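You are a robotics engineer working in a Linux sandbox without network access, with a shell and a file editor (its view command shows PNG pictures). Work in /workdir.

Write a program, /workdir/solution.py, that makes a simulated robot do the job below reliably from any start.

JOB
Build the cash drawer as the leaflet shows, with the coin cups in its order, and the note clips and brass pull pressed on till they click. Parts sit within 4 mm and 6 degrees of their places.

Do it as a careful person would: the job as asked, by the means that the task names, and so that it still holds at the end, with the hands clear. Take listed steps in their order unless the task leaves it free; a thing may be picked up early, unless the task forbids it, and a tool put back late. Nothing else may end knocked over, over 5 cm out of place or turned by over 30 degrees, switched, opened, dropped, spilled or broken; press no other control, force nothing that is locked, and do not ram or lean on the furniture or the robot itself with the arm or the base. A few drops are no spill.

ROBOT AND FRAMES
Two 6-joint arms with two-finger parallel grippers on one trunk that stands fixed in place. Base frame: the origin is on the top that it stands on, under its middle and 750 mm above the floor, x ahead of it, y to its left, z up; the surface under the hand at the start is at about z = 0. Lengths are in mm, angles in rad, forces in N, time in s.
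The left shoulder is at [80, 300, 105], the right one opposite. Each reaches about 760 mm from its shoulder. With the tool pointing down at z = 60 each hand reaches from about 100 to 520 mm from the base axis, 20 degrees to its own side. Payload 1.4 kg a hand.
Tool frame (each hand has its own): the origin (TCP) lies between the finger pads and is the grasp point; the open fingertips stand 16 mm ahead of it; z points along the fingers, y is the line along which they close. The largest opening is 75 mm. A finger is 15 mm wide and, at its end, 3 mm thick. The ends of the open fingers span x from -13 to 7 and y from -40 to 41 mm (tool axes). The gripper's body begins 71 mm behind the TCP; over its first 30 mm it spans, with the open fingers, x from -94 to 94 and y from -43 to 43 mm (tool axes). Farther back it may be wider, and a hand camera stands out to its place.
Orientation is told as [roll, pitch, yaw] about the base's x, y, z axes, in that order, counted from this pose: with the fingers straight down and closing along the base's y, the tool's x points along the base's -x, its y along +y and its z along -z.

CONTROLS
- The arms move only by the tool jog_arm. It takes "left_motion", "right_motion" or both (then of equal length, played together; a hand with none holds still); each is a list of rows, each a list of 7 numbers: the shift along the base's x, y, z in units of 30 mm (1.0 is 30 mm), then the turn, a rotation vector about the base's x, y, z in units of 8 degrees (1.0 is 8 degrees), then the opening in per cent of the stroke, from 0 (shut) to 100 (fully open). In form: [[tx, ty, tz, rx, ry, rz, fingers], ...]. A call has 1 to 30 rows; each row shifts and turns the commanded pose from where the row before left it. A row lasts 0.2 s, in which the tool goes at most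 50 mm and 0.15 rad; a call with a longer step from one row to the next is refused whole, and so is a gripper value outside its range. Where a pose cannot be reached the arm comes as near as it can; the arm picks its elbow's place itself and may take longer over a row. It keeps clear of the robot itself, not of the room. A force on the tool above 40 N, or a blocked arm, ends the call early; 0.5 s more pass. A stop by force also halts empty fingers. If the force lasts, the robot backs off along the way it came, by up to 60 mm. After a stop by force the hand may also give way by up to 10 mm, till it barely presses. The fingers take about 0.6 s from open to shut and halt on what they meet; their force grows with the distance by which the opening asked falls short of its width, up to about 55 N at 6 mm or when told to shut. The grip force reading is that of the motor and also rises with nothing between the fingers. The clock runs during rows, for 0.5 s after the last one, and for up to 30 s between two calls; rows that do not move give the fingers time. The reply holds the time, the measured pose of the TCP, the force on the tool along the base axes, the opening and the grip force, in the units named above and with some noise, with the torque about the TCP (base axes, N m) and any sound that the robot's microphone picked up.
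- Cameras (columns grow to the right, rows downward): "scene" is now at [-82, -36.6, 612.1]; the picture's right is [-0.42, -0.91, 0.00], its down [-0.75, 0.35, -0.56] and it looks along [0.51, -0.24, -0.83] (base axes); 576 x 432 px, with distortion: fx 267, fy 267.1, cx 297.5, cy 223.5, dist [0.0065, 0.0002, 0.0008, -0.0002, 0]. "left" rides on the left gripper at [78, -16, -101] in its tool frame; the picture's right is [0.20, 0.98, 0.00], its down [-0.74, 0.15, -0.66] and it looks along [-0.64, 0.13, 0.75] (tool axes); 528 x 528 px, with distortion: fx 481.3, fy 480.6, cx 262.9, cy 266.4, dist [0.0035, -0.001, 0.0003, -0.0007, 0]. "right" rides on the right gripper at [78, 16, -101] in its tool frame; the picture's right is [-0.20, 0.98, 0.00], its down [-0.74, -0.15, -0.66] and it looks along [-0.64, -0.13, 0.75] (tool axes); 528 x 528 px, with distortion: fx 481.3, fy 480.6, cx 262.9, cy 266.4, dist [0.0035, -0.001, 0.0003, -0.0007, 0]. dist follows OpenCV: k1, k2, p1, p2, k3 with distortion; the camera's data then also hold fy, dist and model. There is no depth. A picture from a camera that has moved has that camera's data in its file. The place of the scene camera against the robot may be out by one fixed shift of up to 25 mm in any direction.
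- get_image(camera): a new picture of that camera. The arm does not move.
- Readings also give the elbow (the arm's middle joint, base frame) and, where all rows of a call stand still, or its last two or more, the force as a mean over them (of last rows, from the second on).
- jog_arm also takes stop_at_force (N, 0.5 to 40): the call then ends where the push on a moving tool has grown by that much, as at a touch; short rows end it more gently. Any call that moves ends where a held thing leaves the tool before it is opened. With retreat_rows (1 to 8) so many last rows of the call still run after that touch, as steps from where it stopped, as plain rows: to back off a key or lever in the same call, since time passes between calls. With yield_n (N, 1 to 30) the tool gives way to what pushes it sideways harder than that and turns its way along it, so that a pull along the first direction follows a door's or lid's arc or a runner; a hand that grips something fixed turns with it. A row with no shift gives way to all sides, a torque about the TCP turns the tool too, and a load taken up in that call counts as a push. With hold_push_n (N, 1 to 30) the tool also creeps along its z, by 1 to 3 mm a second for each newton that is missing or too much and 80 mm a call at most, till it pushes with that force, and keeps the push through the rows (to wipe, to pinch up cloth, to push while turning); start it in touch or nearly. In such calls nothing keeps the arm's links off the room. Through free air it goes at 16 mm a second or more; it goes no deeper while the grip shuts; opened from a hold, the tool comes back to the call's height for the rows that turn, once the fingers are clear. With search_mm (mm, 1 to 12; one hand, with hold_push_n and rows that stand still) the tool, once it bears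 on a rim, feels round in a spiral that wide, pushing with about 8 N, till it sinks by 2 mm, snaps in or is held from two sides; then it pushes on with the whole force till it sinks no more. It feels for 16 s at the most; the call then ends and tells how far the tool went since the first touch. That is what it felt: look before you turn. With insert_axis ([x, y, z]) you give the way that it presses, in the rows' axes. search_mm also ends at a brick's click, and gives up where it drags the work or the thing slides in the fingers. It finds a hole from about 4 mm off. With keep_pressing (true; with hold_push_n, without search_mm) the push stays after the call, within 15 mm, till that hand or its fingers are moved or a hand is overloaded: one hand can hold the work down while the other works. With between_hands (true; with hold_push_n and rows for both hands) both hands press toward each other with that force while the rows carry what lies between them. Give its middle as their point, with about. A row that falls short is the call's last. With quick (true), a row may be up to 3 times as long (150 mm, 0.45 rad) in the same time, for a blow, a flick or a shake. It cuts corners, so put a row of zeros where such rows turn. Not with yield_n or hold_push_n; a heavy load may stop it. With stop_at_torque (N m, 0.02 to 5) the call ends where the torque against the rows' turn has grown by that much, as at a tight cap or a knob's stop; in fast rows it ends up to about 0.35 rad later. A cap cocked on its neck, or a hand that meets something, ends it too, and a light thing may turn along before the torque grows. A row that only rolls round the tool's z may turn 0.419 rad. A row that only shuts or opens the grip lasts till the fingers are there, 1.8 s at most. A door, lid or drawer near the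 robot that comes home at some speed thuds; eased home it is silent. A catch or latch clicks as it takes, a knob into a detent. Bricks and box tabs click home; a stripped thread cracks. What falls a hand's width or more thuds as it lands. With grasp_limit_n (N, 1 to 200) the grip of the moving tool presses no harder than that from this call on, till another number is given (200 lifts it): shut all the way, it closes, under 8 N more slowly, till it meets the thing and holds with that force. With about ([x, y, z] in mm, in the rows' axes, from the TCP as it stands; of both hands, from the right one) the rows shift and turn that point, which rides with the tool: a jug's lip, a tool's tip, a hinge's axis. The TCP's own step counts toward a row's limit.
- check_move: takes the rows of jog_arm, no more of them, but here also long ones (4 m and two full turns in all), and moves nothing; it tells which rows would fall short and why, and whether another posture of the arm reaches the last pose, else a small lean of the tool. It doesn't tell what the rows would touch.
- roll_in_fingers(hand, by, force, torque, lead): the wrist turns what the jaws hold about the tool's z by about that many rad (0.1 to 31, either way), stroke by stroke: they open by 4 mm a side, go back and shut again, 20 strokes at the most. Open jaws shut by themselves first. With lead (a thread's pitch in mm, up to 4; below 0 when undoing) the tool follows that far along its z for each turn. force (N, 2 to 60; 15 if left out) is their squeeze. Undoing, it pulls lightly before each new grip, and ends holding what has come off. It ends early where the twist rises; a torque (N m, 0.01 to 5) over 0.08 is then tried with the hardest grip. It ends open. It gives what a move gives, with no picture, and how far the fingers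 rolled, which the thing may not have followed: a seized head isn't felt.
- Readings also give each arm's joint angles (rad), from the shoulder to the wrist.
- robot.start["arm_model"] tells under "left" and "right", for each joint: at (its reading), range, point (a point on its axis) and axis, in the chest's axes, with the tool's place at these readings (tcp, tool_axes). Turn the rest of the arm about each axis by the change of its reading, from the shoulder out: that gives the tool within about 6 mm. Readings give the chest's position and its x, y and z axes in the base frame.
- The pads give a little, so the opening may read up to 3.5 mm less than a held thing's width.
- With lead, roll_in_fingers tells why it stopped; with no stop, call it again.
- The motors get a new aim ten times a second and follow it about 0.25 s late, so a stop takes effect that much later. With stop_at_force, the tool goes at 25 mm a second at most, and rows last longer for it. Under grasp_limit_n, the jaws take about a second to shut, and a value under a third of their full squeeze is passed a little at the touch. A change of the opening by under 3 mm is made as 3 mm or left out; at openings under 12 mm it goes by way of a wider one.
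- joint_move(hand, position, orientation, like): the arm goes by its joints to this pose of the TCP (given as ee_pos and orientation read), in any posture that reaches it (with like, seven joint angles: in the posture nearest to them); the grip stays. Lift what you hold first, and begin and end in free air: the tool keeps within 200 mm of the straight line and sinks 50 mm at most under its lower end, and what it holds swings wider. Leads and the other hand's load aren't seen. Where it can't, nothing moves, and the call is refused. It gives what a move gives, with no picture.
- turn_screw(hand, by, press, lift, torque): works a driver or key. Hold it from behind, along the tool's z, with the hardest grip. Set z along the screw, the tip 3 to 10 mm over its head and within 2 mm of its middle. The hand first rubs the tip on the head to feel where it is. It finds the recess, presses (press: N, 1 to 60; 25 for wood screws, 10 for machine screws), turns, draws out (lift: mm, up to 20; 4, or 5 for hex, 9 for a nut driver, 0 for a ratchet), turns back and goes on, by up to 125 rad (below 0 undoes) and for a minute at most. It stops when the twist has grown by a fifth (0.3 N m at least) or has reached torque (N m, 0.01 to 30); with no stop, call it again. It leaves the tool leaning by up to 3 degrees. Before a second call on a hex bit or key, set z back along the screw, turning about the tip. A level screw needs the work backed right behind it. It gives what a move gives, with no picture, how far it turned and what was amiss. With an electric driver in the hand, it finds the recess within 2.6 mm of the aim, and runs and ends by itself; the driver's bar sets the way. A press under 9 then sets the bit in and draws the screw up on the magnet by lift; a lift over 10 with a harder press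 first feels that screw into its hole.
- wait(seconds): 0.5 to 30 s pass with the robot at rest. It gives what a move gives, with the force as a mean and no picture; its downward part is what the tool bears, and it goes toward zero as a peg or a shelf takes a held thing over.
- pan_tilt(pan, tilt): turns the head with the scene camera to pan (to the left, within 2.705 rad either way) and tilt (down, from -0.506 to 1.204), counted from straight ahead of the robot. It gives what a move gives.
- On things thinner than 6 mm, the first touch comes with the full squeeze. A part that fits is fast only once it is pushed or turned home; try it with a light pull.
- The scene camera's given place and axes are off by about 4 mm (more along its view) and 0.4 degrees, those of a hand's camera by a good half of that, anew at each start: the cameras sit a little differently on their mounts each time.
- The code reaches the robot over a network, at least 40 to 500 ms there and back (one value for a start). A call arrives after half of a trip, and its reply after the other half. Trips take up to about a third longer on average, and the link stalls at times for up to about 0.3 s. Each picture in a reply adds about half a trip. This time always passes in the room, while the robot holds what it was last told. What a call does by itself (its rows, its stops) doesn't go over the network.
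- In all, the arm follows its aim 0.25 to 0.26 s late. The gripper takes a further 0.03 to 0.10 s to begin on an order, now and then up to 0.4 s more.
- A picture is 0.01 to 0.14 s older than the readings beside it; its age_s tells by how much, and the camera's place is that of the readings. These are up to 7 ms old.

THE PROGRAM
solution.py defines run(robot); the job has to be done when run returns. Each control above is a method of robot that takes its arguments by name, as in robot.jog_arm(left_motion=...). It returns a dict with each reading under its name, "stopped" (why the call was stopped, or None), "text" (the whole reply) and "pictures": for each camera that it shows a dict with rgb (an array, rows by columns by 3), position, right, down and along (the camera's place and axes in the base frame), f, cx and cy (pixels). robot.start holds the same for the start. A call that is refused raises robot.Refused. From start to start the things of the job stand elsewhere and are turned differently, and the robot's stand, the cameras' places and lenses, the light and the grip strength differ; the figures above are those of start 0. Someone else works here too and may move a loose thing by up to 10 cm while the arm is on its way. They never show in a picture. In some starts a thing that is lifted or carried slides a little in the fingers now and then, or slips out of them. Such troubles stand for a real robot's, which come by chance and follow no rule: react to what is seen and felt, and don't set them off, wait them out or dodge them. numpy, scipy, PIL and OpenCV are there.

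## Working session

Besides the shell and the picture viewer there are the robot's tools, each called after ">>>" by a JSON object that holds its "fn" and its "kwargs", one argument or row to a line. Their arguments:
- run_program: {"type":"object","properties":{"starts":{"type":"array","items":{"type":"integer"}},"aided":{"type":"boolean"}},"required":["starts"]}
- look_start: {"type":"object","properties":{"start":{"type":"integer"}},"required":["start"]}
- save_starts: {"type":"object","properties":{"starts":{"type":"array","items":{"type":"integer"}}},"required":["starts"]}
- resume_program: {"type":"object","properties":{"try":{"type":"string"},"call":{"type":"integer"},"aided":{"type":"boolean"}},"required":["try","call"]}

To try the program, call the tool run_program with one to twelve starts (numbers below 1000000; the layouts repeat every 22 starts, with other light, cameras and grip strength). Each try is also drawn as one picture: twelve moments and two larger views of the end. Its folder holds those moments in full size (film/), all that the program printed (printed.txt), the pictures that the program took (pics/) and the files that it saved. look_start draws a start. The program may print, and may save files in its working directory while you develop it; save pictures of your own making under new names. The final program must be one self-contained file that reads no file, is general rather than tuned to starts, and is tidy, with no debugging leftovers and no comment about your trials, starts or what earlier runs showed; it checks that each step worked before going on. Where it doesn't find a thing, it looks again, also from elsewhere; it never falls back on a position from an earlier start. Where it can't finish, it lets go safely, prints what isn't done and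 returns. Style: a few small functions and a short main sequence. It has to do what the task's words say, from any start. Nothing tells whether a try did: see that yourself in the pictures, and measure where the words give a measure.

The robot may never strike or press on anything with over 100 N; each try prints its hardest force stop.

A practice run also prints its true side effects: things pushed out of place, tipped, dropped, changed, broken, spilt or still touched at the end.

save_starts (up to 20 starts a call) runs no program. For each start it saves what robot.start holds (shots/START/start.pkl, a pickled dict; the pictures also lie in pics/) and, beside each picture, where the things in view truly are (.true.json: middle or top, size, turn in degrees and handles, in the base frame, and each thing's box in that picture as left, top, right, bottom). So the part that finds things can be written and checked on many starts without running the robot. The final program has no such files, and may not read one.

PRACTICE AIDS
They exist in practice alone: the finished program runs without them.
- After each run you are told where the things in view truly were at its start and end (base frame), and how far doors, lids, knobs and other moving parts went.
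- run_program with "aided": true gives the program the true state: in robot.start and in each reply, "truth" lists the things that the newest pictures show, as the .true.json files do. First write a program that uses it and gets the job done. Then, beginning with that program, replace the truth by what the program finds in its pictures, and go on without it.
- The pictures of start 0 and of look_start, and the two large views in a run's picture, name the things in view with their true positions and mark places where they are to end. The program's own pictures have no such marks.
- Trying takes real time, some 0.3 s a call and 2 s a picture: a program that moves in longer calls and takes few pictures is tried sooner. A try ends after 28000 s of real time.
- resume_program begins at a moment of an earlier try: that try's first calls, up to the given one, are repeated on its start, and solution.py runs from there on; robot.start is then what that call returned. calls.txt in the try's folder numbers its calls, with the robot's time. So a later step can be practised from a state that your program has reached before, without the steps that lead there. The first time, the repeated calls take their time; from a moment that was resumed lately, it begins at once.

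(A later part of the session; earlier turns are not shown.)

```bash
cd /workdir && cat src/f_finding.py
```

```text
# ---------------------------------------------------------------- finding things

# Brightness, red against blue and purple against green, beside the table's: mean and scatter.
COLOURS = {'table': ([-0.1, 0, 0], [0.3, 0.05, 0.03]), 'wood': ([-0.45, 0.22, -0.02], [0.45, 0.16, 0.06]),
           'white': ([-0.17, -0.2, 0.01], [0.25, 0.06, 0.04]), 'black': ([-1.1, -0.21, 0.04], [0.42, 0.1, 0.04]),
           'red': ([-0.95, 0.65, 0.5], [0.35, 0.2, 0.17]), 'yellow': ([-0.65, 0.88, -0.46], [0.3, 0.2, 0.09]),
           'green': ([-0.9, -0.3, -0.53], [0.35, 0.14, 0.18]), 'blue': ([-0.85, -0.9, 0.07], [0.35, 0.27, 0.07]),
           'brass': ([-0.4, 0.62, -0.27], [0.4, 0.25, 0.07]), 'pale': ([0.15, -0.11, 0], [0.2, 0.04, 0.03])}
ALIKE = {'white': ['black', 'pale'], 'black': ['white'], 'yellow': ['brass'], 'brass': ['yellow', 'red']}


def on_table(world, points, margin=0):
    """Whether points are over this job's part of the table."""
    x, y, _ = np.moveaxis(apply(inv(world.jig.pose), points), -1, 0)
    back = np.select([y > 400 - margin, y > 60 - margin, y > margin - 120], [70, 155, 230], 175)
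    return (x > margin - 400) & (x < back - margin) & (np.abs(y) < 560 - margin)


def colour_shares(world, view):
    """For each colour, how likely each pixel is to be of it."""
    if 'shares' not in view.maps:
        bare = view.open.copy()
        for node, shape in world.things():
            view.paint(bare, shape, node.pose, 0)
        pixels = np.argwhere(bare[::4, ::4])[:, ::-1] * 4
        u, v = pixels[on_table(world, view.on_level(pixels, 0), 15)].T
        if len(u) > 600:
            world.table_colours[view.camera] = np.median(view.colour[v, u], 0)
        colour = cv2.GaussianBlur(view.colour, (0, 0), 0.7) - world.table_colours.get(view.camera, np.median(view.colour, (0, 1)))
        odds = np.array([(1 + (((colour - mean) / scatter) ** 2).sum(-1) / 4) ** -4 / np.prod(scatter)
                         for mean, scatter in np.array(list(COLOURS.values()), np.float32)])
        view.maps['shares'] = dict(zip(COLOURS, odds / odds.sum(0)))
    return view.maps['shares']


def likeness(world, view, part):
    """For each pixel, from -1 to 1, how much it looks like the part and not like something known."""
    shares, others = colour_shares(world, view), np.zeros_like(view.open)
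    for node, shape in world.things(part):
        if part.colour == 'white' or node in world.parts and node.colour != 'wood':
            view.paint(others, shape, node.pose, 1)
    like = 2 * shares[part.colour] + sum(shares[name] for name in ALIKE.get(part.colour, ())) - 1
    return np.where(cv2.dilate(others, np.ones((5, 5))), like * (like < 0) / 4, like) * view.open


def blobs(world, view, part, point, scatter):
    """The middles of patches of the part's colour and size, on or over the table; the clearest and nearest to a point first."""
    size = np.median(np.ptp(part.kind.lumps[0], axis=0)) * view.focal[0] / norm(point - view.camera.pose[:3, 3])
    like = np.maximum(likeness(world, view, part), 0)
    patch = cv2.GaussianBlur(like, (0, 0), size / 3) - cv2.GaussianBlur(like, (0, 0), size)
    pixels = np.argwhere((patch > 0.04) & (patch == cv2.dilate(patch, np.ones((int(size) + 3,) * 2))))[:, ::-1]
    pixels = pixels[on_table(world, view.on_level(pixels, 10)) | on_table(world, view.on_level(pixels, 60), 15)]
    away = norm(view.on_level(pixels, point[2]) - point)
    return pixels[np.argsort(-patch[pixels[:, 1], pixels[:, 0]] / (1 + (away / scatter) ** 2))]


def overlap(view, like, part, T, reach):
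    """The best score of the part's silhouette, in square mm, and the pose that has it, within a reach in mm of a pose."""
    middle = apply(T, [part.shape.middle])
    scale = view.focal[0] / norm(middle[0] - view.camera.pose[:3, 3])
    inside = view.paint(np.zeros_like(view.open), part.kind.painted, T, 1)
    u, v, width, height = cv2.boundingRect(inside)
    if not width:
        return 0, T
    slide, rim, step = int(reach * scale), int(4 * scale) + 2, 1 + (scale > 1.2)
    inside = np.pad(inside[v:v + height, u:u + width], rim)
    around = cv2.dilate(inside, np.ones((2 * rim + 1,) * 2)) - inside
    window = cv2.getRectSubPix(np.pad(like, 1), np.add(inside.shape[::-1], 2 * slide), (u + width / 2 + 0.5, v + height / 2 + 0.5))
    window, inside, around = (image[::step, ::step].astype(np.float32) for image in (window, inside, around))
    scores = cv2.matchTemplate(window, inside, cv2.TM_CCORR) - cv2.matchTemplate(np.maximum(window, 0), around, cv2.TM_CCORR) / 2
    _, best, _, corner = cv2.minMaxLoc(scores)
    moved = view.on_level(view.project(middle) + np.multiply(corner, step) - slide, middle[0, 2])
    return best * (step / scale) ** 2, pose(*(moved - middle)[0]) @ T


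def guesses(view, like, part, rest, pixels):
    """Scores and poses, the best first, in which the part would cover patches of its colour."""
    found, reach = [], part.shape.radius / 3
    for pixel, yaw, lump in itertools.product(pixels, np.arange(0, 360, max(5, 480 / part.shape.radius)), part.kind.lumps):
        anchor = apply(pose(yaw=yaw) @ rest, [(lump.min(0) + lump.max(0)) / 2])
        T = pose(*(view.on_level(pixel[None], anchor[0, 2]) - anchor)[0], yaw=yaw) @ rest
        found.append(overlap(view, like, part, T, reach))
    return sorted((guess for guess in found if guess[0] > 40), key=lambda guess: -guess[0])


def spanning(view, part, rest, pixels):
    """Poses in which a part with a lump at each end would reach from one patch to another."""
    anchors = apply(rest, [(lump.min(0) + lump.max(0)) / 2 for lump in part.kind.lumps])
    for pair in itertools.permutations(pixels, 2) if len(anchors) == 2 else ():
        ends = view.on_level(np.array(pair), anchors[:, 2:])
        due, span = (complex(*(points[1] - points[0])[:2]) for points in (anchors, ends))
        if abs(abs(span) - abs(due)) < 16:
            yield pose(*ends.mean(0), yaw=np.angle(span / due, deg=True)) @ pose(*-anchors.mean(0)) @ rest


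def apart(part, T, other):
    return norm(apply(T - other, part.shape.corners)).mean()


def distinct(part, poses, least, count):
    """The first few poses that are at least so far apart."""
    kept = []
    for T in poses:
        if len(kept) < count and all(apart(part, T, other) > least for other in kept):
            kept.append(T)
    return kept


def try_pose(view, body, T, doubt, riders=()):
    """What would come of laying a body at a pose and fitting it, with what rides on it, to a picture."""
    kalman = body.kalman
    saved = kalman.x.copy(), kalman.cov.copy(), body.base, body.parent, body.known
    body.lay(T, doubt)
    share, weight = overall(fit(view, [body, *riders], 0))
    trial = SimpleNamespace(start=T, doubt=doubt, pose=body.pose, share=share, weight=weight, score=(share - 0.35) * weight)
    kalman.x, kalman.cov, body.base, body.parent, body.known = saved
    return trial


def colour_found(world, view, part, T):
    """How likely each pixel is to be of the part's colour, where it should show if it has a pose."""
    inside = view.paint(np.zeros_like(view.open), part.kind.painted, T, 1)
    pixels = np.argwhere((inside * view.open)[::2, ::2])[:, ::-1] * 2
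    placed = [(part.kind.painted, T)] + [(shape, node.pose) for node, shape in world.things(part)]
    u, v = pixels[view.cast([(shape, inv(view.camera.pose) @ T) for shape, T in placed], pixels)[2] == 0].T
    return colour_shares(world, view)[part.colour][v, u]


def looks_right(world, view, part, T):
    """Whether the part has its colour where it should show. Wood is too like the table to tell."""
    found = [1] if part.colour == 'wood' else colour_found(world, view, part, T)
    return np.sum(found) > 0.3 * len(found)


def floor_under(world, point):
    """What a thing at a point would rest on, as a pose: the case's bottom, the rack's or the table."""
    for body, top in (world.case, 8), (world.rack, 6):
        if body.shape.gap(apply(inv(body.pose), [[*point[:2], 3]]))[0] < 0:
            return pose(z=top)
    return pose()


def lay_flat(world, part):
    """If the part is all but at rest on its floor, takes it to be so."""
    to_floor = inv(floor_under(world, part.middle))
    for rest in part.kind.rests:
        T = to_floor @ part.pose @ inv(rest)
        if abs(T[2, 3]) < 5 and T[2, 2] > 0.996:
            for k, sigma in (2, 0.3), (3, 0.004), (4, 0.004):
                T = to_floor @ part.pose @ inv(rest)
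                world.kalman.observe((adjoint(rest) @ part.jacobian())[k], [-T[2, 3], -T[2, 1], T[2, 0]][k - 2], sigma)
            return


def clash(world, part, T):
    """A penalty for a pose at which the part would reach into the table or into other things."""
    points, others = apply(pose(z=3) @ T, part.kind.painted.skin(6)), [body for body in world.bodies if body.sure and body is not part]
    inside = sum((body.shape.gap(apply(inv(body.pose), points)) < -1.5).sum() for body in others)
    return min(inside, 20) + 3 * max(0, -4 - apply(T, part.shape.corners)[:, 2].min())


def is_taken(world, part, T):
    """Whether another part of the same kind is known to have this pose."""
    return any(other.sure and other.kind is part.kind and apart(part, T, other.pose) < 15 for other in world.parts if other is not part)


def weigh_poses(world, view, part, point, earlier):
    """Trials of the ways in which a part might lie near a point, the best first."""
    like, pixels = likeness(world, view, part), blobs(world, view, part, point, 80)[:4]
    rests = [floor_under(world, point) @ rest for rest in part.kind.rests] + part.kind.propped
    found = [guesses(view, like, part, rest, pixels[:2]) for rest in rests]
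    least = 0.5 * max([score for options in found for score, _ in options], default=0)
    poses = [*earlier, *(T for rest in rests for T in spanning(view, part, rest, pixels))]
    for options in found:
        poses += distinct(part, [T for score, T in options if score > least], 9, 4)
    tilt = min(6, 400 / part.shape.radius)
    trials = [try_pose(view, part, T, [4, 4, 6, tilt, tilt, 6]) for T in poses]
    best = distinct(part, [trial.pose for trial in sorted(trials, key=lambda trial: -trial.score)], 9, 3)
    trials += [try_pose(view, part, T @ turn, [3, 3, 3, tilt, tilt, 3]) for T in best for turn in (pose(), pose(yaw=180))]
    for trial in trials:
        trial.score += overlap(view, like, part, trial.pose, 0)[0] / 0.9 / part.shape.radius
        trial.score += 6 * (trial.pose[2, 2] > 0.98) - clash(world, part, trial.pose)
    return sorted((trial for trial in trials if not is_taken(world, part, trial.pose)), key=lambda trial: -trial.score)


def sees(world, view, part):
    """Corrects the camera, then the part's pose; true if the part is where it was thought to be."""
    world.orient(view, part)
    for slack in 1, 2, 0:
        share, weight = fit(view, [part], 0.5)[part]
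        if share >= 0.5 and weight > 8:
            return True
        part.doubt(spread(slack * np.array([3, 3, 2, 1, 1, 2]), pose(*part.shape.middle)))
    return False


def look_at(world, part, point, eyes):
    """A picture of the part's surroundings from a new side."""
    view = world.look(world.arms, point, 190 + part.shape.radius * 0.8, [part], eyes)
    eyes.append(view.camera.pose[:3, 3])
    return view


def confirm(world, part):
    """Whether the part still lies where it is thought to, and the same way round."""
    eyes = []
    for _ in range(2):
        before, view = part.middle, look_at(world, part, part.middle, eyes)
        if sees(world, view, part) and looks_right(world, view, part, part.pose) and norm(part.middle - before) < 15:
            same, turned = (try_pose(view, part, part.pose @ pose(yaw=yaw), [2, 2, 1, 1, 1, 1]) for yaw in (0, 180))
            if same.share > (0.62 if part.colour == 'wood' else 0.45):
                return turned.score < same.score * 1.1 and not is_taken(world, part, part.pose)
    return False


def examine(world, part, point, earlier):
    """Looks near a point from several sides, till one way for the part to lie there clearly leads."""
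    eyes, votes, misses = [], [], 0
    while len(votes) < 5 and misses < 2:
        view = look_at(world, part, point, eyes)
        world.orient(view, part)
        trials = likely_poses(world, view, part, point, earlier)
        if not trials:
            misses += 1
            continue
        best = trials[0]
        rival = max([trial.score for trial in trials if apart(part, trial.pose, best.pose) > 10], default=0)
        votes.append((best.pose, min(best.score - rival + 3, 25)))
        lead = sum(margin if apart(part, T, best.pose) < 12 else -margin / 2 for T, margin in votes)
        if lead > (20 if part.kind is CUP else 26) - 5 * max(0, len(votes) - 2):
            part.lay(best.start, best.doubt)
            fit(view, [part], 0)
            lay_flat(world, part)
            return True
        point, earlier = apply(best.pose, [part.shape.middle])[0], distinct(part, [trial.pose for trial in trials], 10, 3)
    return False


def likely_poses(world, view, part, point, earlier=()):
    """As weigh_poses, but nothing unless the best of them is convincing."""
    trials = [trial for trial in weigh_poses(world, view, part, point, earlier) if trial.share > 0.52 and trial.weight > 12 and trial.score > 0]
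    return trials if trials and looks_right(world, view, part, trials[0].pose) else []


def frozen(world, view):
    """Two copies of a view that stay valid when its camera moves on: the whole, and one without the edges of known things."""
    view = copy.copy(view)
    view.camera = SimpleNamespace(pose=view.camera.pose, kalman=world.kalman, jacobian=lambda: 0)
    view.scene = [(body, body.shape) for body in world.bodies]
    known, stray = view.outline([body for body in world.bodies if body.known]), copy.copy(view)
    lines = np.rint(np.stack([known.pixels - known.along, known.pixels + known.along], 1)).astype(np.int32)
    stray.open, stray.maps = cv2.polylines(view.open.copy(), list(lines), False, 0, 2), {}
    return view, stray


def fallen_poses(views, board, point, roll):
    """The poses of a board, near a point and a roll about its length, that best lay its long edges on those of some pictures."""
    size = np.ptp(board.shape.corners, axis=0)
    half, lengthwise = np.sort(size)[[2, 0, 1]] / 2, pose(yaw=90 * (size[0] < size[1]))
    x, y = (board.pose @ lengthwise)[:2, 0]
    points, runs, _ = Shape([box(*np.outer(half, [-1, 1]).ravel())]).edge_pieces(30)

    def poses(samples):
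        turns = Rotation.from_euler('xyz', [roll, 0, np.degrees(np.arctan2(y, x))] + samples[:, 3:] * [10, 11, 25], degrees=True)
        heights = np.abs(samples[:, 2]) * 28 + np.abs(turns.as_matrix()[:, 2]) @ half - 3
        return from_twist(np.c_[point[:2] + samples[:, :2] * 50, heights, turns.as_rotvec()])

    def score(samples, blur):
        T, total = poses(samples), -samples ** 2 @ [0.1, 0.1, 0.1, 0.5, 0.1, 0.1]
        for view in views:
            eye = (inv(poses(np.zeros((1, 6)))[0]) @ view.camera.pose)[:3, 3]
            shows = (np.isclose(np.abs(points), half) & (points * (eye - points) > 0)).any(1) & (norm(runs) > 10)
            outline = Outline(points=points[shows], runs=runs[shows], weight=np.ones(shows.sum()))
            total += view.edge_score(outline, inv(view.camera.pose) @ T, blur)
        return total
    best = poses(anneal(score, 6, (10, 10, 10, 6, 6, 4, 4, 2, 2), 150000, 300)[None])[0]
    return [best @ pose(roll=over, yaw=around) @ inv(lengthwise) for over in (0, 180) for around in (0, 180)]


def try_board(world, views, board, T):
    """What would come of fitting a board to several pictures. It is unlikely to have turned end for end."""
    kalman, half = world.kalman, np.ptp(board.shape.corners, axis=0) / 2
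    saved, ahead = (kalman.x.copy(), kalman.cov.copy(), board.base, board.parent), board.pose[:3, half.argmax()]
    for _ in range(2):
        board.put(T, spread(np.r_[4, 4, 4, 250 / np.sqrt(half @ half - half ** 2)]))
        share, weight = overall({view: fit(view, [board], 0)[board] for view in views})
        T = board.pose
    score = (share - 0.5) * weight - clash(world, board, T) + 3 * len(views) * (T[:3, half.argmax()] @ ahead)
    trial = SimpleNamespace(pose=T, cov=kalman.cov[board.slots, board.slots], share=share, weight=weight, score=score)
    kalman.x, kalman.cov, board.base, board.parent = saved
    return trial


def examine_board(world, board, point, poses):
    """As examine, for a board, which may have come down across other things and is known by its edges alone."""
    eyes, views = [], []
    while len(views) < 6:
        view = look_at(world, board, point, eyes)
        world.orient(view, board)
        views.append(frozen(world, view))
        if len(views) < 2:
            continue
        whole, stray = zip(*views)
        poses = poses + [T for roll in range(0, 180, 30) for T in fallen_poses(stray, board, point, roll)]
        best, *others = sorted((try_board(world, whole, board, T) for T in distinct(board, poses, 4, 30)), key=lambda trial: -trial.score)
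        rival = max(trial.score for trial in others if apart(board, trial.pose, best.pose) > 8)
        if len(views) > 2 and best.weight > 100 and best.share > 0.8 - 0.02 * len(views) and best.score - rival > 24 - 4 * len(views):
            board.put(best.pose, best.cov * 4)
            lay_flat(world, board)
            return True
        poses = [best.pose]
        if best.score > 8 * len(views):
            point = best.pose[:3, 3]
        elif len(views) > 3:
            break
    return False


def leads(world, part, last):
    """Points at which a part might be: where it was last, what the head sees, then what the hands see all over the table."""
    centre = np.array([220, 0, 15])
    for T in last:
        centre = np.minimum(apply(T, [part.shape.middle])[0], [np.inf, np.inf, 45])
        yield centre
    grid = np.array([[x, y, 15] for x in (330, 170, 450, 30) for y in range(-640, 561, 160)])
    grid = sorted(grid[on_table(world, grid)], key=lambda point: norm(point - centre))
    if part in world.boards:
        yield from grid[:8]
        return
    view = world.look_from_above()
    yield from view.on_level(blobs(world, view, part, centre, 300)[:3], 15)
    for point in grid:
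        try:
            view = world.look(world.arms, point, 300)
        except Trouble:
            continue
        world.orient(view)
        for trial in likely_poses(world, view, part, point)[:1]:
            yield apply(trial.pose, [part.shape.middle])[0]


def find(world, part):
    """Searches the table for a part."""
    last = [part.pose] * (part.known or part in world.boards)
    part.known = False
    for point in leads(world, part, last):
        with suppress(Trouble):
            if (examine_board if part in world.boards else examine)(world, part, point, last):
                part.known = part.sure = True
                part.failed *= any(apart(part, T, part.pose) < 10 for T in last)
                return
    raise Lost('it is nowhere to be seen')


def locate(world, part):
    """Makes sure of a part's place. After failed grasps it is not enough that it seems to be where it was."""
    part.sure = False
    part.sure = part.known and len(part.failed) < (1 if part in world.boards else 2) and confirm(world, part)
    if not part.sure:
        find(world, part)


def has_moved(world, view, part):
    """Whether the place of a part is in view but lacks its colour."""
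    found = [] if part.colour == 'wood' else colour_found(world, view, part, part.pose)
    return len(found) > 12 and np.mean(found) < 0.15


def spot_fixed(world, body, anchors, doubt, riders=()):
    """Finds a big fixed thing with the head, trying from each of some poses."""
    for pan in 0, -0.45, 0.45:
        view = world.look_from_above(pan)
        best = max((try_pose(view, body, T, doubt, riders) for T in anchors), key=lambda trial: trial.score)
        if best.share > 0.5 and best.weight > 40:
            body.lay(best.pose, doubt)
            return fit(view, [body, *riders], 0)
    raise Trouble(f'the {body.name} is not to be seen')


def find_station(world):
    """Finds the jig with the case, and beside it the rack, the holder and the leaflet."""
    world.case.put(pose(), spread([0.3, 0.3, 0.01, 0, 0, 0.05]), world.jig)
    world.rack.put(pose(21, -345), spread([3, 3, 0.01, 0, 0, 0.5]), world.jig)
    world.holder.put(pose(127, 315), spread([3, 3, 0.01, 0, 0, 0.5]), world.jig)
    for part, seat in zip(world.boards, (pose(28, 0, 32), pose(-14, 0, 23), *(pose(x, 0, 29, yaw=-90) for x in (-52, -90)), pose(80, 0, 41))):
        part.put(seat, spread([2, 2, 0.3, 1, 1, 0.5]), world.rack)
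    for part, seat in zip(world.clips + [world.pull], (pose(0, 0, 50), pose(0, 50, 50), pose(0, -50, 50), pose(-50, -107, 30))):
        part.put(seat, spread([1, 1, 1.5, 1, 1, 2]), world.holder)
    riders = [world.case, world.rack, world.holder, *world.boards]
    support = spot_fixed(world, world.jig, [pose(330, y) for y in range(-320, 161, 60)], [40, 40, 0.01, 0, 0, 3], riders)
    for body in [world.jig, *riders, *world.clips, world.pull]:
        body.known, body.sure = True, body in (world.jig, *riders[:3]) or support.get(body, [0])[0] > 0.6
    spot_fixed(world, world.leaflet, [world.jig.pose @ pose(185, y) for y in range(-340, -130, 40)], [15, 20, 0.01, 0, 0, 5])


def read_leaflet(world):
    """Gives each cup its place in the leaflet's view from above, and puts the outer ones first in line."""
    eyes, colours = [], [cup.colour for cup in world.cups]
    for _ in range(5):
        view = look_at(world, world.leaflet, apply(world.leaflet.pose @ LEAFLET_FACE, [[-20, -99, 45]])[0], eyes)
        world.leaflet.doubt(spread([3, 3, 1, 1, 1, 1]))
        if not sees(world, view, world.leaflet):
            continue
        shares, readings = colour_shares(world, view), []
        for dy, dz in itertools.product(range(-6, 7, 2), repeat=2):
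            patches = [box(0, 0, -3, 3, -4, 4) + [0, -99 + 0.288 * y + dy, 27 + dz] for y in CUP_ROW]
            pixels = view.project(apply(world.leaflet.pose @ LEAFLET_FACE, patches))
            match = np.array([view.lookup(shares[colour] * view.open, pixels).mean(1) for colour in colours]).T
            order = linear_sum_assignment(-match)[1]
            readings.append((np.sqrt(match[range(6), order]).mean(), list(order)))
        clearness, order = max(readings)
        if clearness > 0.7:
            for k, y in zip(order, CUP_ROW):
                world.cups[k].goal = pose(-74.5, y, 8)
            return world.cups.sort(key=lambda cup: -abs(cup.goal[1, 3]))
    raise Trouble('the leaflet cannot be read')
```

```bash
cd /workdir && cat src/h_handling.py src/i_main.py
```

```text
# ---------------------------------------------------------------- handling

PECKS = np.array([[np.cos(a), np.sin(a)] for a in np.arange(6) * np.pi / 3])
PECKS = np.r_[PECKS, PECKS[:, ::-1] * 1.75, [[0, 2.8], [0, -2.8], [2.1, 0], [-2.1, 0]]]
SEAT = 5  # a part that is blocked no higher than this is on its seat


def hold(arm, part, grasp):
    """Makes the part ride in the hand, square between the pads."""
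    error = to_twist(inv(arm.pose) @ part.pose @ grasp.pose) * [1, 0, 1, 0, 1, 0]
    local = from_twist(error) @ inv(grasp.pose)
    part.put(local, spread([1.5, 0.3, 1.5, 0.7, 1.5, 0.5], inv(local)), arm)
    arm.load, part.sure, part.clicked = part, False, False


def stand_off(world, arm, tool, least):
    """A tool pose drawn back at least so far, and till the fingers can open wide."""
    poses = tool @ np.array([pose(z=-least - more) for more in range(0, 51, 10)])
    q = arm.solve(poses, lever=60)[0]
    return poses[np.min([world.room(arm, q, opening) for opening in (35, 55, 75)], 0).clip(max=4).argmax()]


def come_over(world, arm, part, tool):
    """Brings the hand to just short of a pose on the part, and makes sure that the part is still there."""
    world.travel(arm, arm.solve(stand_off(world, arm, part.pose @ tool, 55), lever=60)[0])
    for _ in range(3):
        before = part.pose @ tool
        if not sees(world, world.snap(arm), part):
            raise Trouble('it is not where it was')
        if norm(to_twist(inv(before) @ part.pose @ tool) * [1, 1, 1, 60, 60, 60]) < 6:
            break
        arm.line(stand_off(world, arm, part.pose @ tool, 50))
    arm.line(stand_off(world, arm, part.pose @ tool, 30), 10, free=True)
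    if not sees(world, world.snap(arm), part):
        raise Trouble('it is not where it was')


def grab(world, arm, part, grasp, skew=SKEWS[0]):
    """Shuts a hand on the part. The grasp stays on the part's list of failed ones till the caller strikes it off."""
    tool = grasp.pose @ skew
    part.failed.append((arm, grasp))
    come_over(world, arm, part, tool)
    arm.open(grasp.width + PLAY_ROOM)
    arm.settle(stand_off(world, arm, part.pose @ tool, 30), 2.5)
    arm.line(part.pose @ tool, 10, free=True)
    arm.settle(part.pose @ tool)
    if norm((inv(part.pose @ tool) @ arm.pose)[:3, 3]) > 5:
        raise Trouble('the hand does not get to it')
    arm.open(0, grasp.squeeze)
    arm.grasp = grasp
    if not arm.grips():
        raise Trouble(f'the fingers shut to {arm.width} mm')
    hold(arm, part, grasp)


def pick(world, part, leg):
    """Takes the part and lifts it, right out of the drawer if it is in there. If it slides to the fingertips, it is put back."""
    arm, off, place = leg.arm, astray(world, part).mean(0), part.pose
    grab(world, arm, part, leg.grasp, leg.skew)
    arm.line(pose(z=max(28, (part.kind.entry + 10 - off[2]) * (norm(off[:2]) < 10))) @ arm.pose, 10, free=True)
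    look_at_load(world, arm)
    if (part.local @ leg.grasp.pose)[2, 3] > 16:
        lower(world, arm, place)
        raise Trouble('it slid in the fingers')
    part.failed.pop()


def pass_over(world, giver, wanted):
    """Hands the load to the other arm, in the cheapest grasp that it can reach; `wanted` holds what each will cost later."""
    part = giver.load
    costs = passing_costs(part.kind)[giver.grasp.number] + wanted
    for grasp in sorted(itertools.compress(part.kind.grasps, costs < np.inf), key=lambda grasp: costs[grasp.number]):
        angles = meeting(world, giver, inv(part.local), grasp)
        if angles is not None:
            world.travel(giver, angles)
            grab(world, giver.other, part, grasp)
            release(world, giver)
            look_at_load(world, giver.other)
            return part.failed.pop()
    raise Trouble('the hands cannot meet')


def release(world, arm, force=0, back=60):
    """Opens the hand, while it bears down with a force, and backs it away."""
    arm.load = None
    arm.push(force)
    arm.open(arm.width + PLAY_ROOM)
    arm.line(stand_off(world, arm, arm.pose, back), 12, free=True)
    arm.open(75)


def look_at_load(world, arm):
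    """Measures how the held part lies in the fingers. That it has slid or swung is believed only if that clearly fits better."""
    part, view, kalman = arm.load, world.snap(arm), world.kalman
    world.orient(view)
    x, cov, best = kalman.x, kalman.cov, None
    for slide, twist in (0.3, 0.1), (4, 0.1), (10, 6):
        kalman.x, kalman.cov = x, cov.copy()
        part.doubt(spread([slide, 0, slide, twist, slide, twist], inv(part.local)))
        share, weight = fit(view, [part])[part]
        if best is None or share > best.share + 0.025 and weight > 8:
            best = SimpleNamespace(share=share, weight=weight, state=(kalman.x, kalman.cov))
        if best.weight < 8 or slide > 1 and best.share > 0.7:
            break
    kalman.x, kalman.cov = best.state
    if best.share < 0.5 and best.weight > 8:
        raise Trouble('it does not show in the hand')


def lower(world, arm, place):
    """Lowers the held part onto a place just under it, lets go and looks at it."""
    part = arm.load
    arm.line(pose(z=-7) @ place @ inv(part.local), 5)
    error = to_twist(part.pose @ inv(place) @ pose(*place[:2, 3]))
    part.lay(pose(*error[:2], yaw=np.degrees(error[5])) @ pose(*-place[:2, 3]) @ place, [3, 3, 0.3, 0.3, 0.3, 3])
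    release(world, arm)
    part.sure, part.failed = sees(world, world.snap(arm), part), []


def set_down(world, arm, place):
    world.travel(arm, arm.solve(pose(z=25) @ place @ inv(arm.load.local), lever=60)[0])
    look_at_load(world, arm)
    lower(world, arm, place)


def aim(world, part, x, y, z, roll=0):
    """The tool pose that holds the part so far off its place."""
    return world.case.pose @ part.goal @ pose(x, y, z, roll) @ inv(part.local)


def astray(world, part):
    """How far the part's corners are off their places, along the case's axes."""
    return apply(inv(world.case.pose) @ part.pose, part.shape.corners) - apply(part.goal, part.shape.corners)


def offset(world, part):
    """How far the part is off its place: across on average, and upward at its highest corner."""
    off = astray(world, part)
    return np.r_[off[:, :2].mean(0), off[:, 2].max()]


def step_down(world, arm, spot, depth=9):
    """Tries to lower the held part, level, by a step. Boards swing easily, so they are watched all the way."""
    part, before = arm.load, offset(world, arm.load)
    arm.line(aim(world, part, *spot - 0.6 * np.clip(before[:2] - spot, -1.5, 1.5), before[2] - depth), 3)
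    if part in world.boards or offset(world, part)[2] > before[2] - depth + 4:
        look_at_load(world, arm)
    return offset(world, part)


def peck(world, arm, spot, height):
    """Lifts the held part off what blocks it at a height, and lowers it again at another spot."""
    over = aim(world, arm.load, *spot, height + 2.5)
    arm.line(over, 3)
    arm.settle(over, 0.7)
    return step_down(world, arm, spot, offset(world, arm.load)[2] - height + 7)


def downhill(world, part):
    """A step towards the lower side of a part that is held up at the other."""
    return np.clip((inv(world.case.pose) @ part.pose)[:2, 2] * np.ptp(part.shape.corners, axis=0)[:2] / 2, -3, 3)


def has_swung(arm):
    return turn_between(inv(arm.grasp.pose), arm.load.local) > 16


def work_in(world, arm, until=-np.inf):
    """Lowers the held part, and feels about for the way on wherever it is blocked. Returns the height reached."""
    part, shift = arm.load, np.zeros(2)
    height = offset(world, part)[2]
    while height > until:
        way = np.array([part.kind.slack[int(height < part.kind.entry - 8)], 0])
        off, shift = step_down(world, arm, way + shift), shift * 0.6
        if off[2] > height - 3:
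            pecks = PECKS * part.kind.stride
            height, pecks = off[2], list(pecks[np.argsort(norm(pecks - downhill(world, part)))])
            off = step_down(world, arm, off[:2], 11) if height > SEAT else off
            while off[2] > height - 3:
                if off[2] < SEAT or not pecks or has_swung(arm):
                    return off[2]
                off = peck(world, arm, way + shift + pecks.pop(0), height)
            shift = off[:2] - way
        height = off[2]
    return height


def wedge_in(world, arm):
    """Dips one bottom edge of a held cup beside its neighbour, if it has one, and shoves that aside with it."""
    part = arm.load
    side = sum(np.sign(gap) for gap in [cup.goal[1, 3] - part.goal[1, 3] for cup in world.cups if cup.fitted] if abs(gap) < 45)
    if not side or work_in(world, arm, 52) > 52:
        return
    for roll in 12, 8:
        steps = (-4, 42, roll), (-4, 29, roll), (4, 29, roll), (-1, 19, 0)
        tools = np.array([aim(world, part, CUP.slack[1], side * y, z, -side * lean) for y, z, lean in steps])
        q, miss = arm.solve(tools, arm.q)
        if miss.max() < 1 and world.room(arm, q, but=[part]).min() > 2:
            for tool in tools:
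                arm.line(tool, 3)
            return


def press(arm):
    """Presses down ever harder, till something clicks."""
    with suppress(Stopped):
        for force in range(8, 41, 4):
            if not arm.clicked:
                arm.push(force)


def line_up(world, arm):
    """Holds the part just over its way in."""
    part = arm.load
    for height in 20, 8:
        arm.line(aim(world, part, part.kind.slack[0], 0, part.kind.entry + height), 4, free=True)
        look_at_load(world, arm)
    arm.settle(aim(world, part, part.kind.slack[0], 0, part.kind.entry + 7), 1.0)


def fit_in(world, arm):
    """Works the held part into its place in the case, lets go and looks at it.

    A board that has swung in the fingers, but is well inside its slots, is left to slide down by itself.
    """
    part, arm.clicked = arm.load, False
    world.travel(arm, arm.solve(aim(world, part, 0, 0, part.kind.entry + 28), lever=60)[0])
    for last_try in False, False, True:
        line_up(world, arm)
        if part.kind is CUP:
            wedge_in(world, arm)
        height = work_in(world, arm)
        inside = height < SEAT or has_swung(arm) and part in world.boards and height < part.kind.entry - 10
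        if inside and norm(offset(world, part)[:2]) < 6:
            break
        if last_try or has_swung(arm):
            raise Trouble('it does not go in')
    if part.kind.clicks:
        press(arm)
    world.case.doubt(spread([0.6, 0.6, 0, 0, 0, 0.2]))
    part.put(part.goal, spread([3, 3, max(1, height / 2), 0.5, 0.5, 0.5]), world.case)
    release(world, arm, 9 * part.kind.clicks)
    part.clicked = arm.clicked
    part.sure = sees(world, world.snap(arm), part) and is_seated(world, part)


def is_seated(world, part):
    """Whether the part is seen at its place; heights are seen less well than the rest."""
    return norm(astray(world, part) * [1, 1, 0.7]).max() < 4 + 2 * part.clicked


def put_away(world, arm):
    """Lifts what a hand holds clear of the drawer and sets it down: on the table, else across the case's walls."""
    part = arm.load
    places, held = list(free_places(world, part, 60)), skewed(arm.grasp, inv(part.local @ arm.grasp.pose))
    costs = [spot_costs(world, part, place, [held])[world.arms.index(arm), 0] for place in places]
    if part.kind in (BACK, RAIL, FRONT):
        places.append(world.case.pose @ pose(-0.25 * part.goal[0, 3], 0, part.kind.entry) @ part.goal)
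        costs.append(99)
    if min(costs, default=np.inf) == np.inf:
        raise Trouble('there is no room to put it down')
    arm.line(pose(z=np.clip(80 - apply(part.pose, part.shape.corners)[:, 2].min(), 0, 75)) @ arm.pose, 6)
    set_down(world, arm, places[np.argmin(costs)])


def recover(world, part):
    """Frees the hands after a mishap, an empty one first."""
    for arm in sorted(world.arms, key=lambda arm: arm.load is not None):
        if arm.load:
            with suppress(Trouble):
                arm.push()
                put_away(world, arm)
        if arm.load:
            arm.load.lay(arm.load.pose, [10, 10, 10, 5, 5, 5])
        if arm.load or not world.is_parked(arm):
            with suppress(Trouble):
                release(world, arm, back=50 * (arm.pose[2, 3] < 100 or arm.other.load is not None))
    part.sure = False


# ---------------------------------------------------------------- the job

def calibrate(world, arm):
    """Learns an arm's errors from pictures of the fixed things, taken from several sides."""
    marks = [(world.case, [x, y, 30]) for x in (70, -70) for y in (130, -130)]
    marks += [(world.rack, [0, 60, 30]), (world.rack, [-30, -60, 30]), (world.holder, [-30, -50, 30])]
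    points = sorted((apply(body.pose, [point])[0] for body, point in marks), key=lambda point: norm(point - arm.points[0] - [220, 0, 0]))
    eyes, good, bad = [], 0, 0
    for point in points[:3] * 6:
        try:
            view = world.look([arm], point, 260 if good else 310, world.bodies, eyes, 18 if good > 1 else 29)
        except Trouble:
            continue
        eyes.append(arm.camera.pose[:3, 3])
        good, bad = (good + 1, 0) if world.orient(view) else (good, bad + 1)
        if good == 5:
            return
        if bad == 2:
            arm.forget()
            good = bad = 0
    raise Trouble(f'the {arm.side} arm could not be calibrated')


def get_ready(world):
    """Finds the station, calibrates the arms and finds every part."""
    for arm in world.arms:
        arm.line(pose(-60, 0, 110) @ arm.pose, 30, free=True)
    find_station(world)
    for arm in world.arms[::-1]:
        calibrate(world, arm)
    for part in world.boards + [world.pull] + world.clips[::-1]:
        with suppress(Trouble):
            part.sure = confirm(world, part)
    for part in world.parts:
        if not part.sure:
            with suppress(Trouble):
                find(world, part)


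def keep_track(world):
    """Looks over the table, and finds again whatever someone has moved."""
    view = world.look_from_above()
    for part in [part for part in world.parts if part.known and has_moved(world, view, part)]:
        part.fitted = False
        locate(world, part)


def carry(world, part, aside=False):
    """Takes a part one leg further: into the drawer, or to a spot on the table."""
    if not part.sure:
        locate(world, part)
    part.sure = False
    leg = next_leg(world, part, aside)
    pick(world, part, leg)
    for wanted in leg.passes:
        pass_over(world, part.parent, wanted)
    if leg.place is None:
        fit_in(world, part.parent)
    else:
        set_down(world, part.parent, leg.place)


def advance(world, part):
    """Does the next thing that the part needs."""
    if not part.sure:
        locate(world, part)
    elif not is_seated(world, part) or part.kind.clicks and not part.clicked:
        keep_track(world)
        others = in_the_way(world, part) or hemming_in(world, part)
        carry(world, others[0] if others else part, aside=bool(others))
    else:
        part.put(part.goal, spread([1, 1.5, 0.2, 0.2, 0.2, 1.5] if part.kind is CUP else [0.4, 0.6, 0.2, 0.1, 0.1, 0.1]), world.case)
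        part.fitted = True


def install(world, parts):
    """Fits parts one after the other, and starts over with one whenever something goes wrong."""
    while not all(part.fitted for part in parts):
        if parts is world.clips and all(clip.sure for clip in parts):
            share_out_holes(world)
        part = next(part for part in parts if not part.fitted)
        part.patience -= 1
        if part.patience < 0:
            raise Trouble(f'the {part.name} cannot be fitted')
        try:
            advance(world, part)
        except Exception as trouble:
            print(f'{part.name}: {trouble}')
            part.patience -= 8 * isinstance(trouble, Lost)
            recover(world, part)


def run(robot):
    world = World(robot)
    try:
        get_ready(world)
        install(world, world.boards)
        read_leaflet(world)
        for parts in world.cups, world.clips, [world.pull]:
            install(world, parts)
        keep_track(world)
        install(world, world.parts)
    except Trouble as trouble:
        print('Stopped:', trouble)
    with suppress(Trouble):
        world.park()
    missing = [part.name for part in world.parts if not part.fitted]
    print('Not fitted: ' + ', '.join(missing) if missing else 'The cash drawer is built.')
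```

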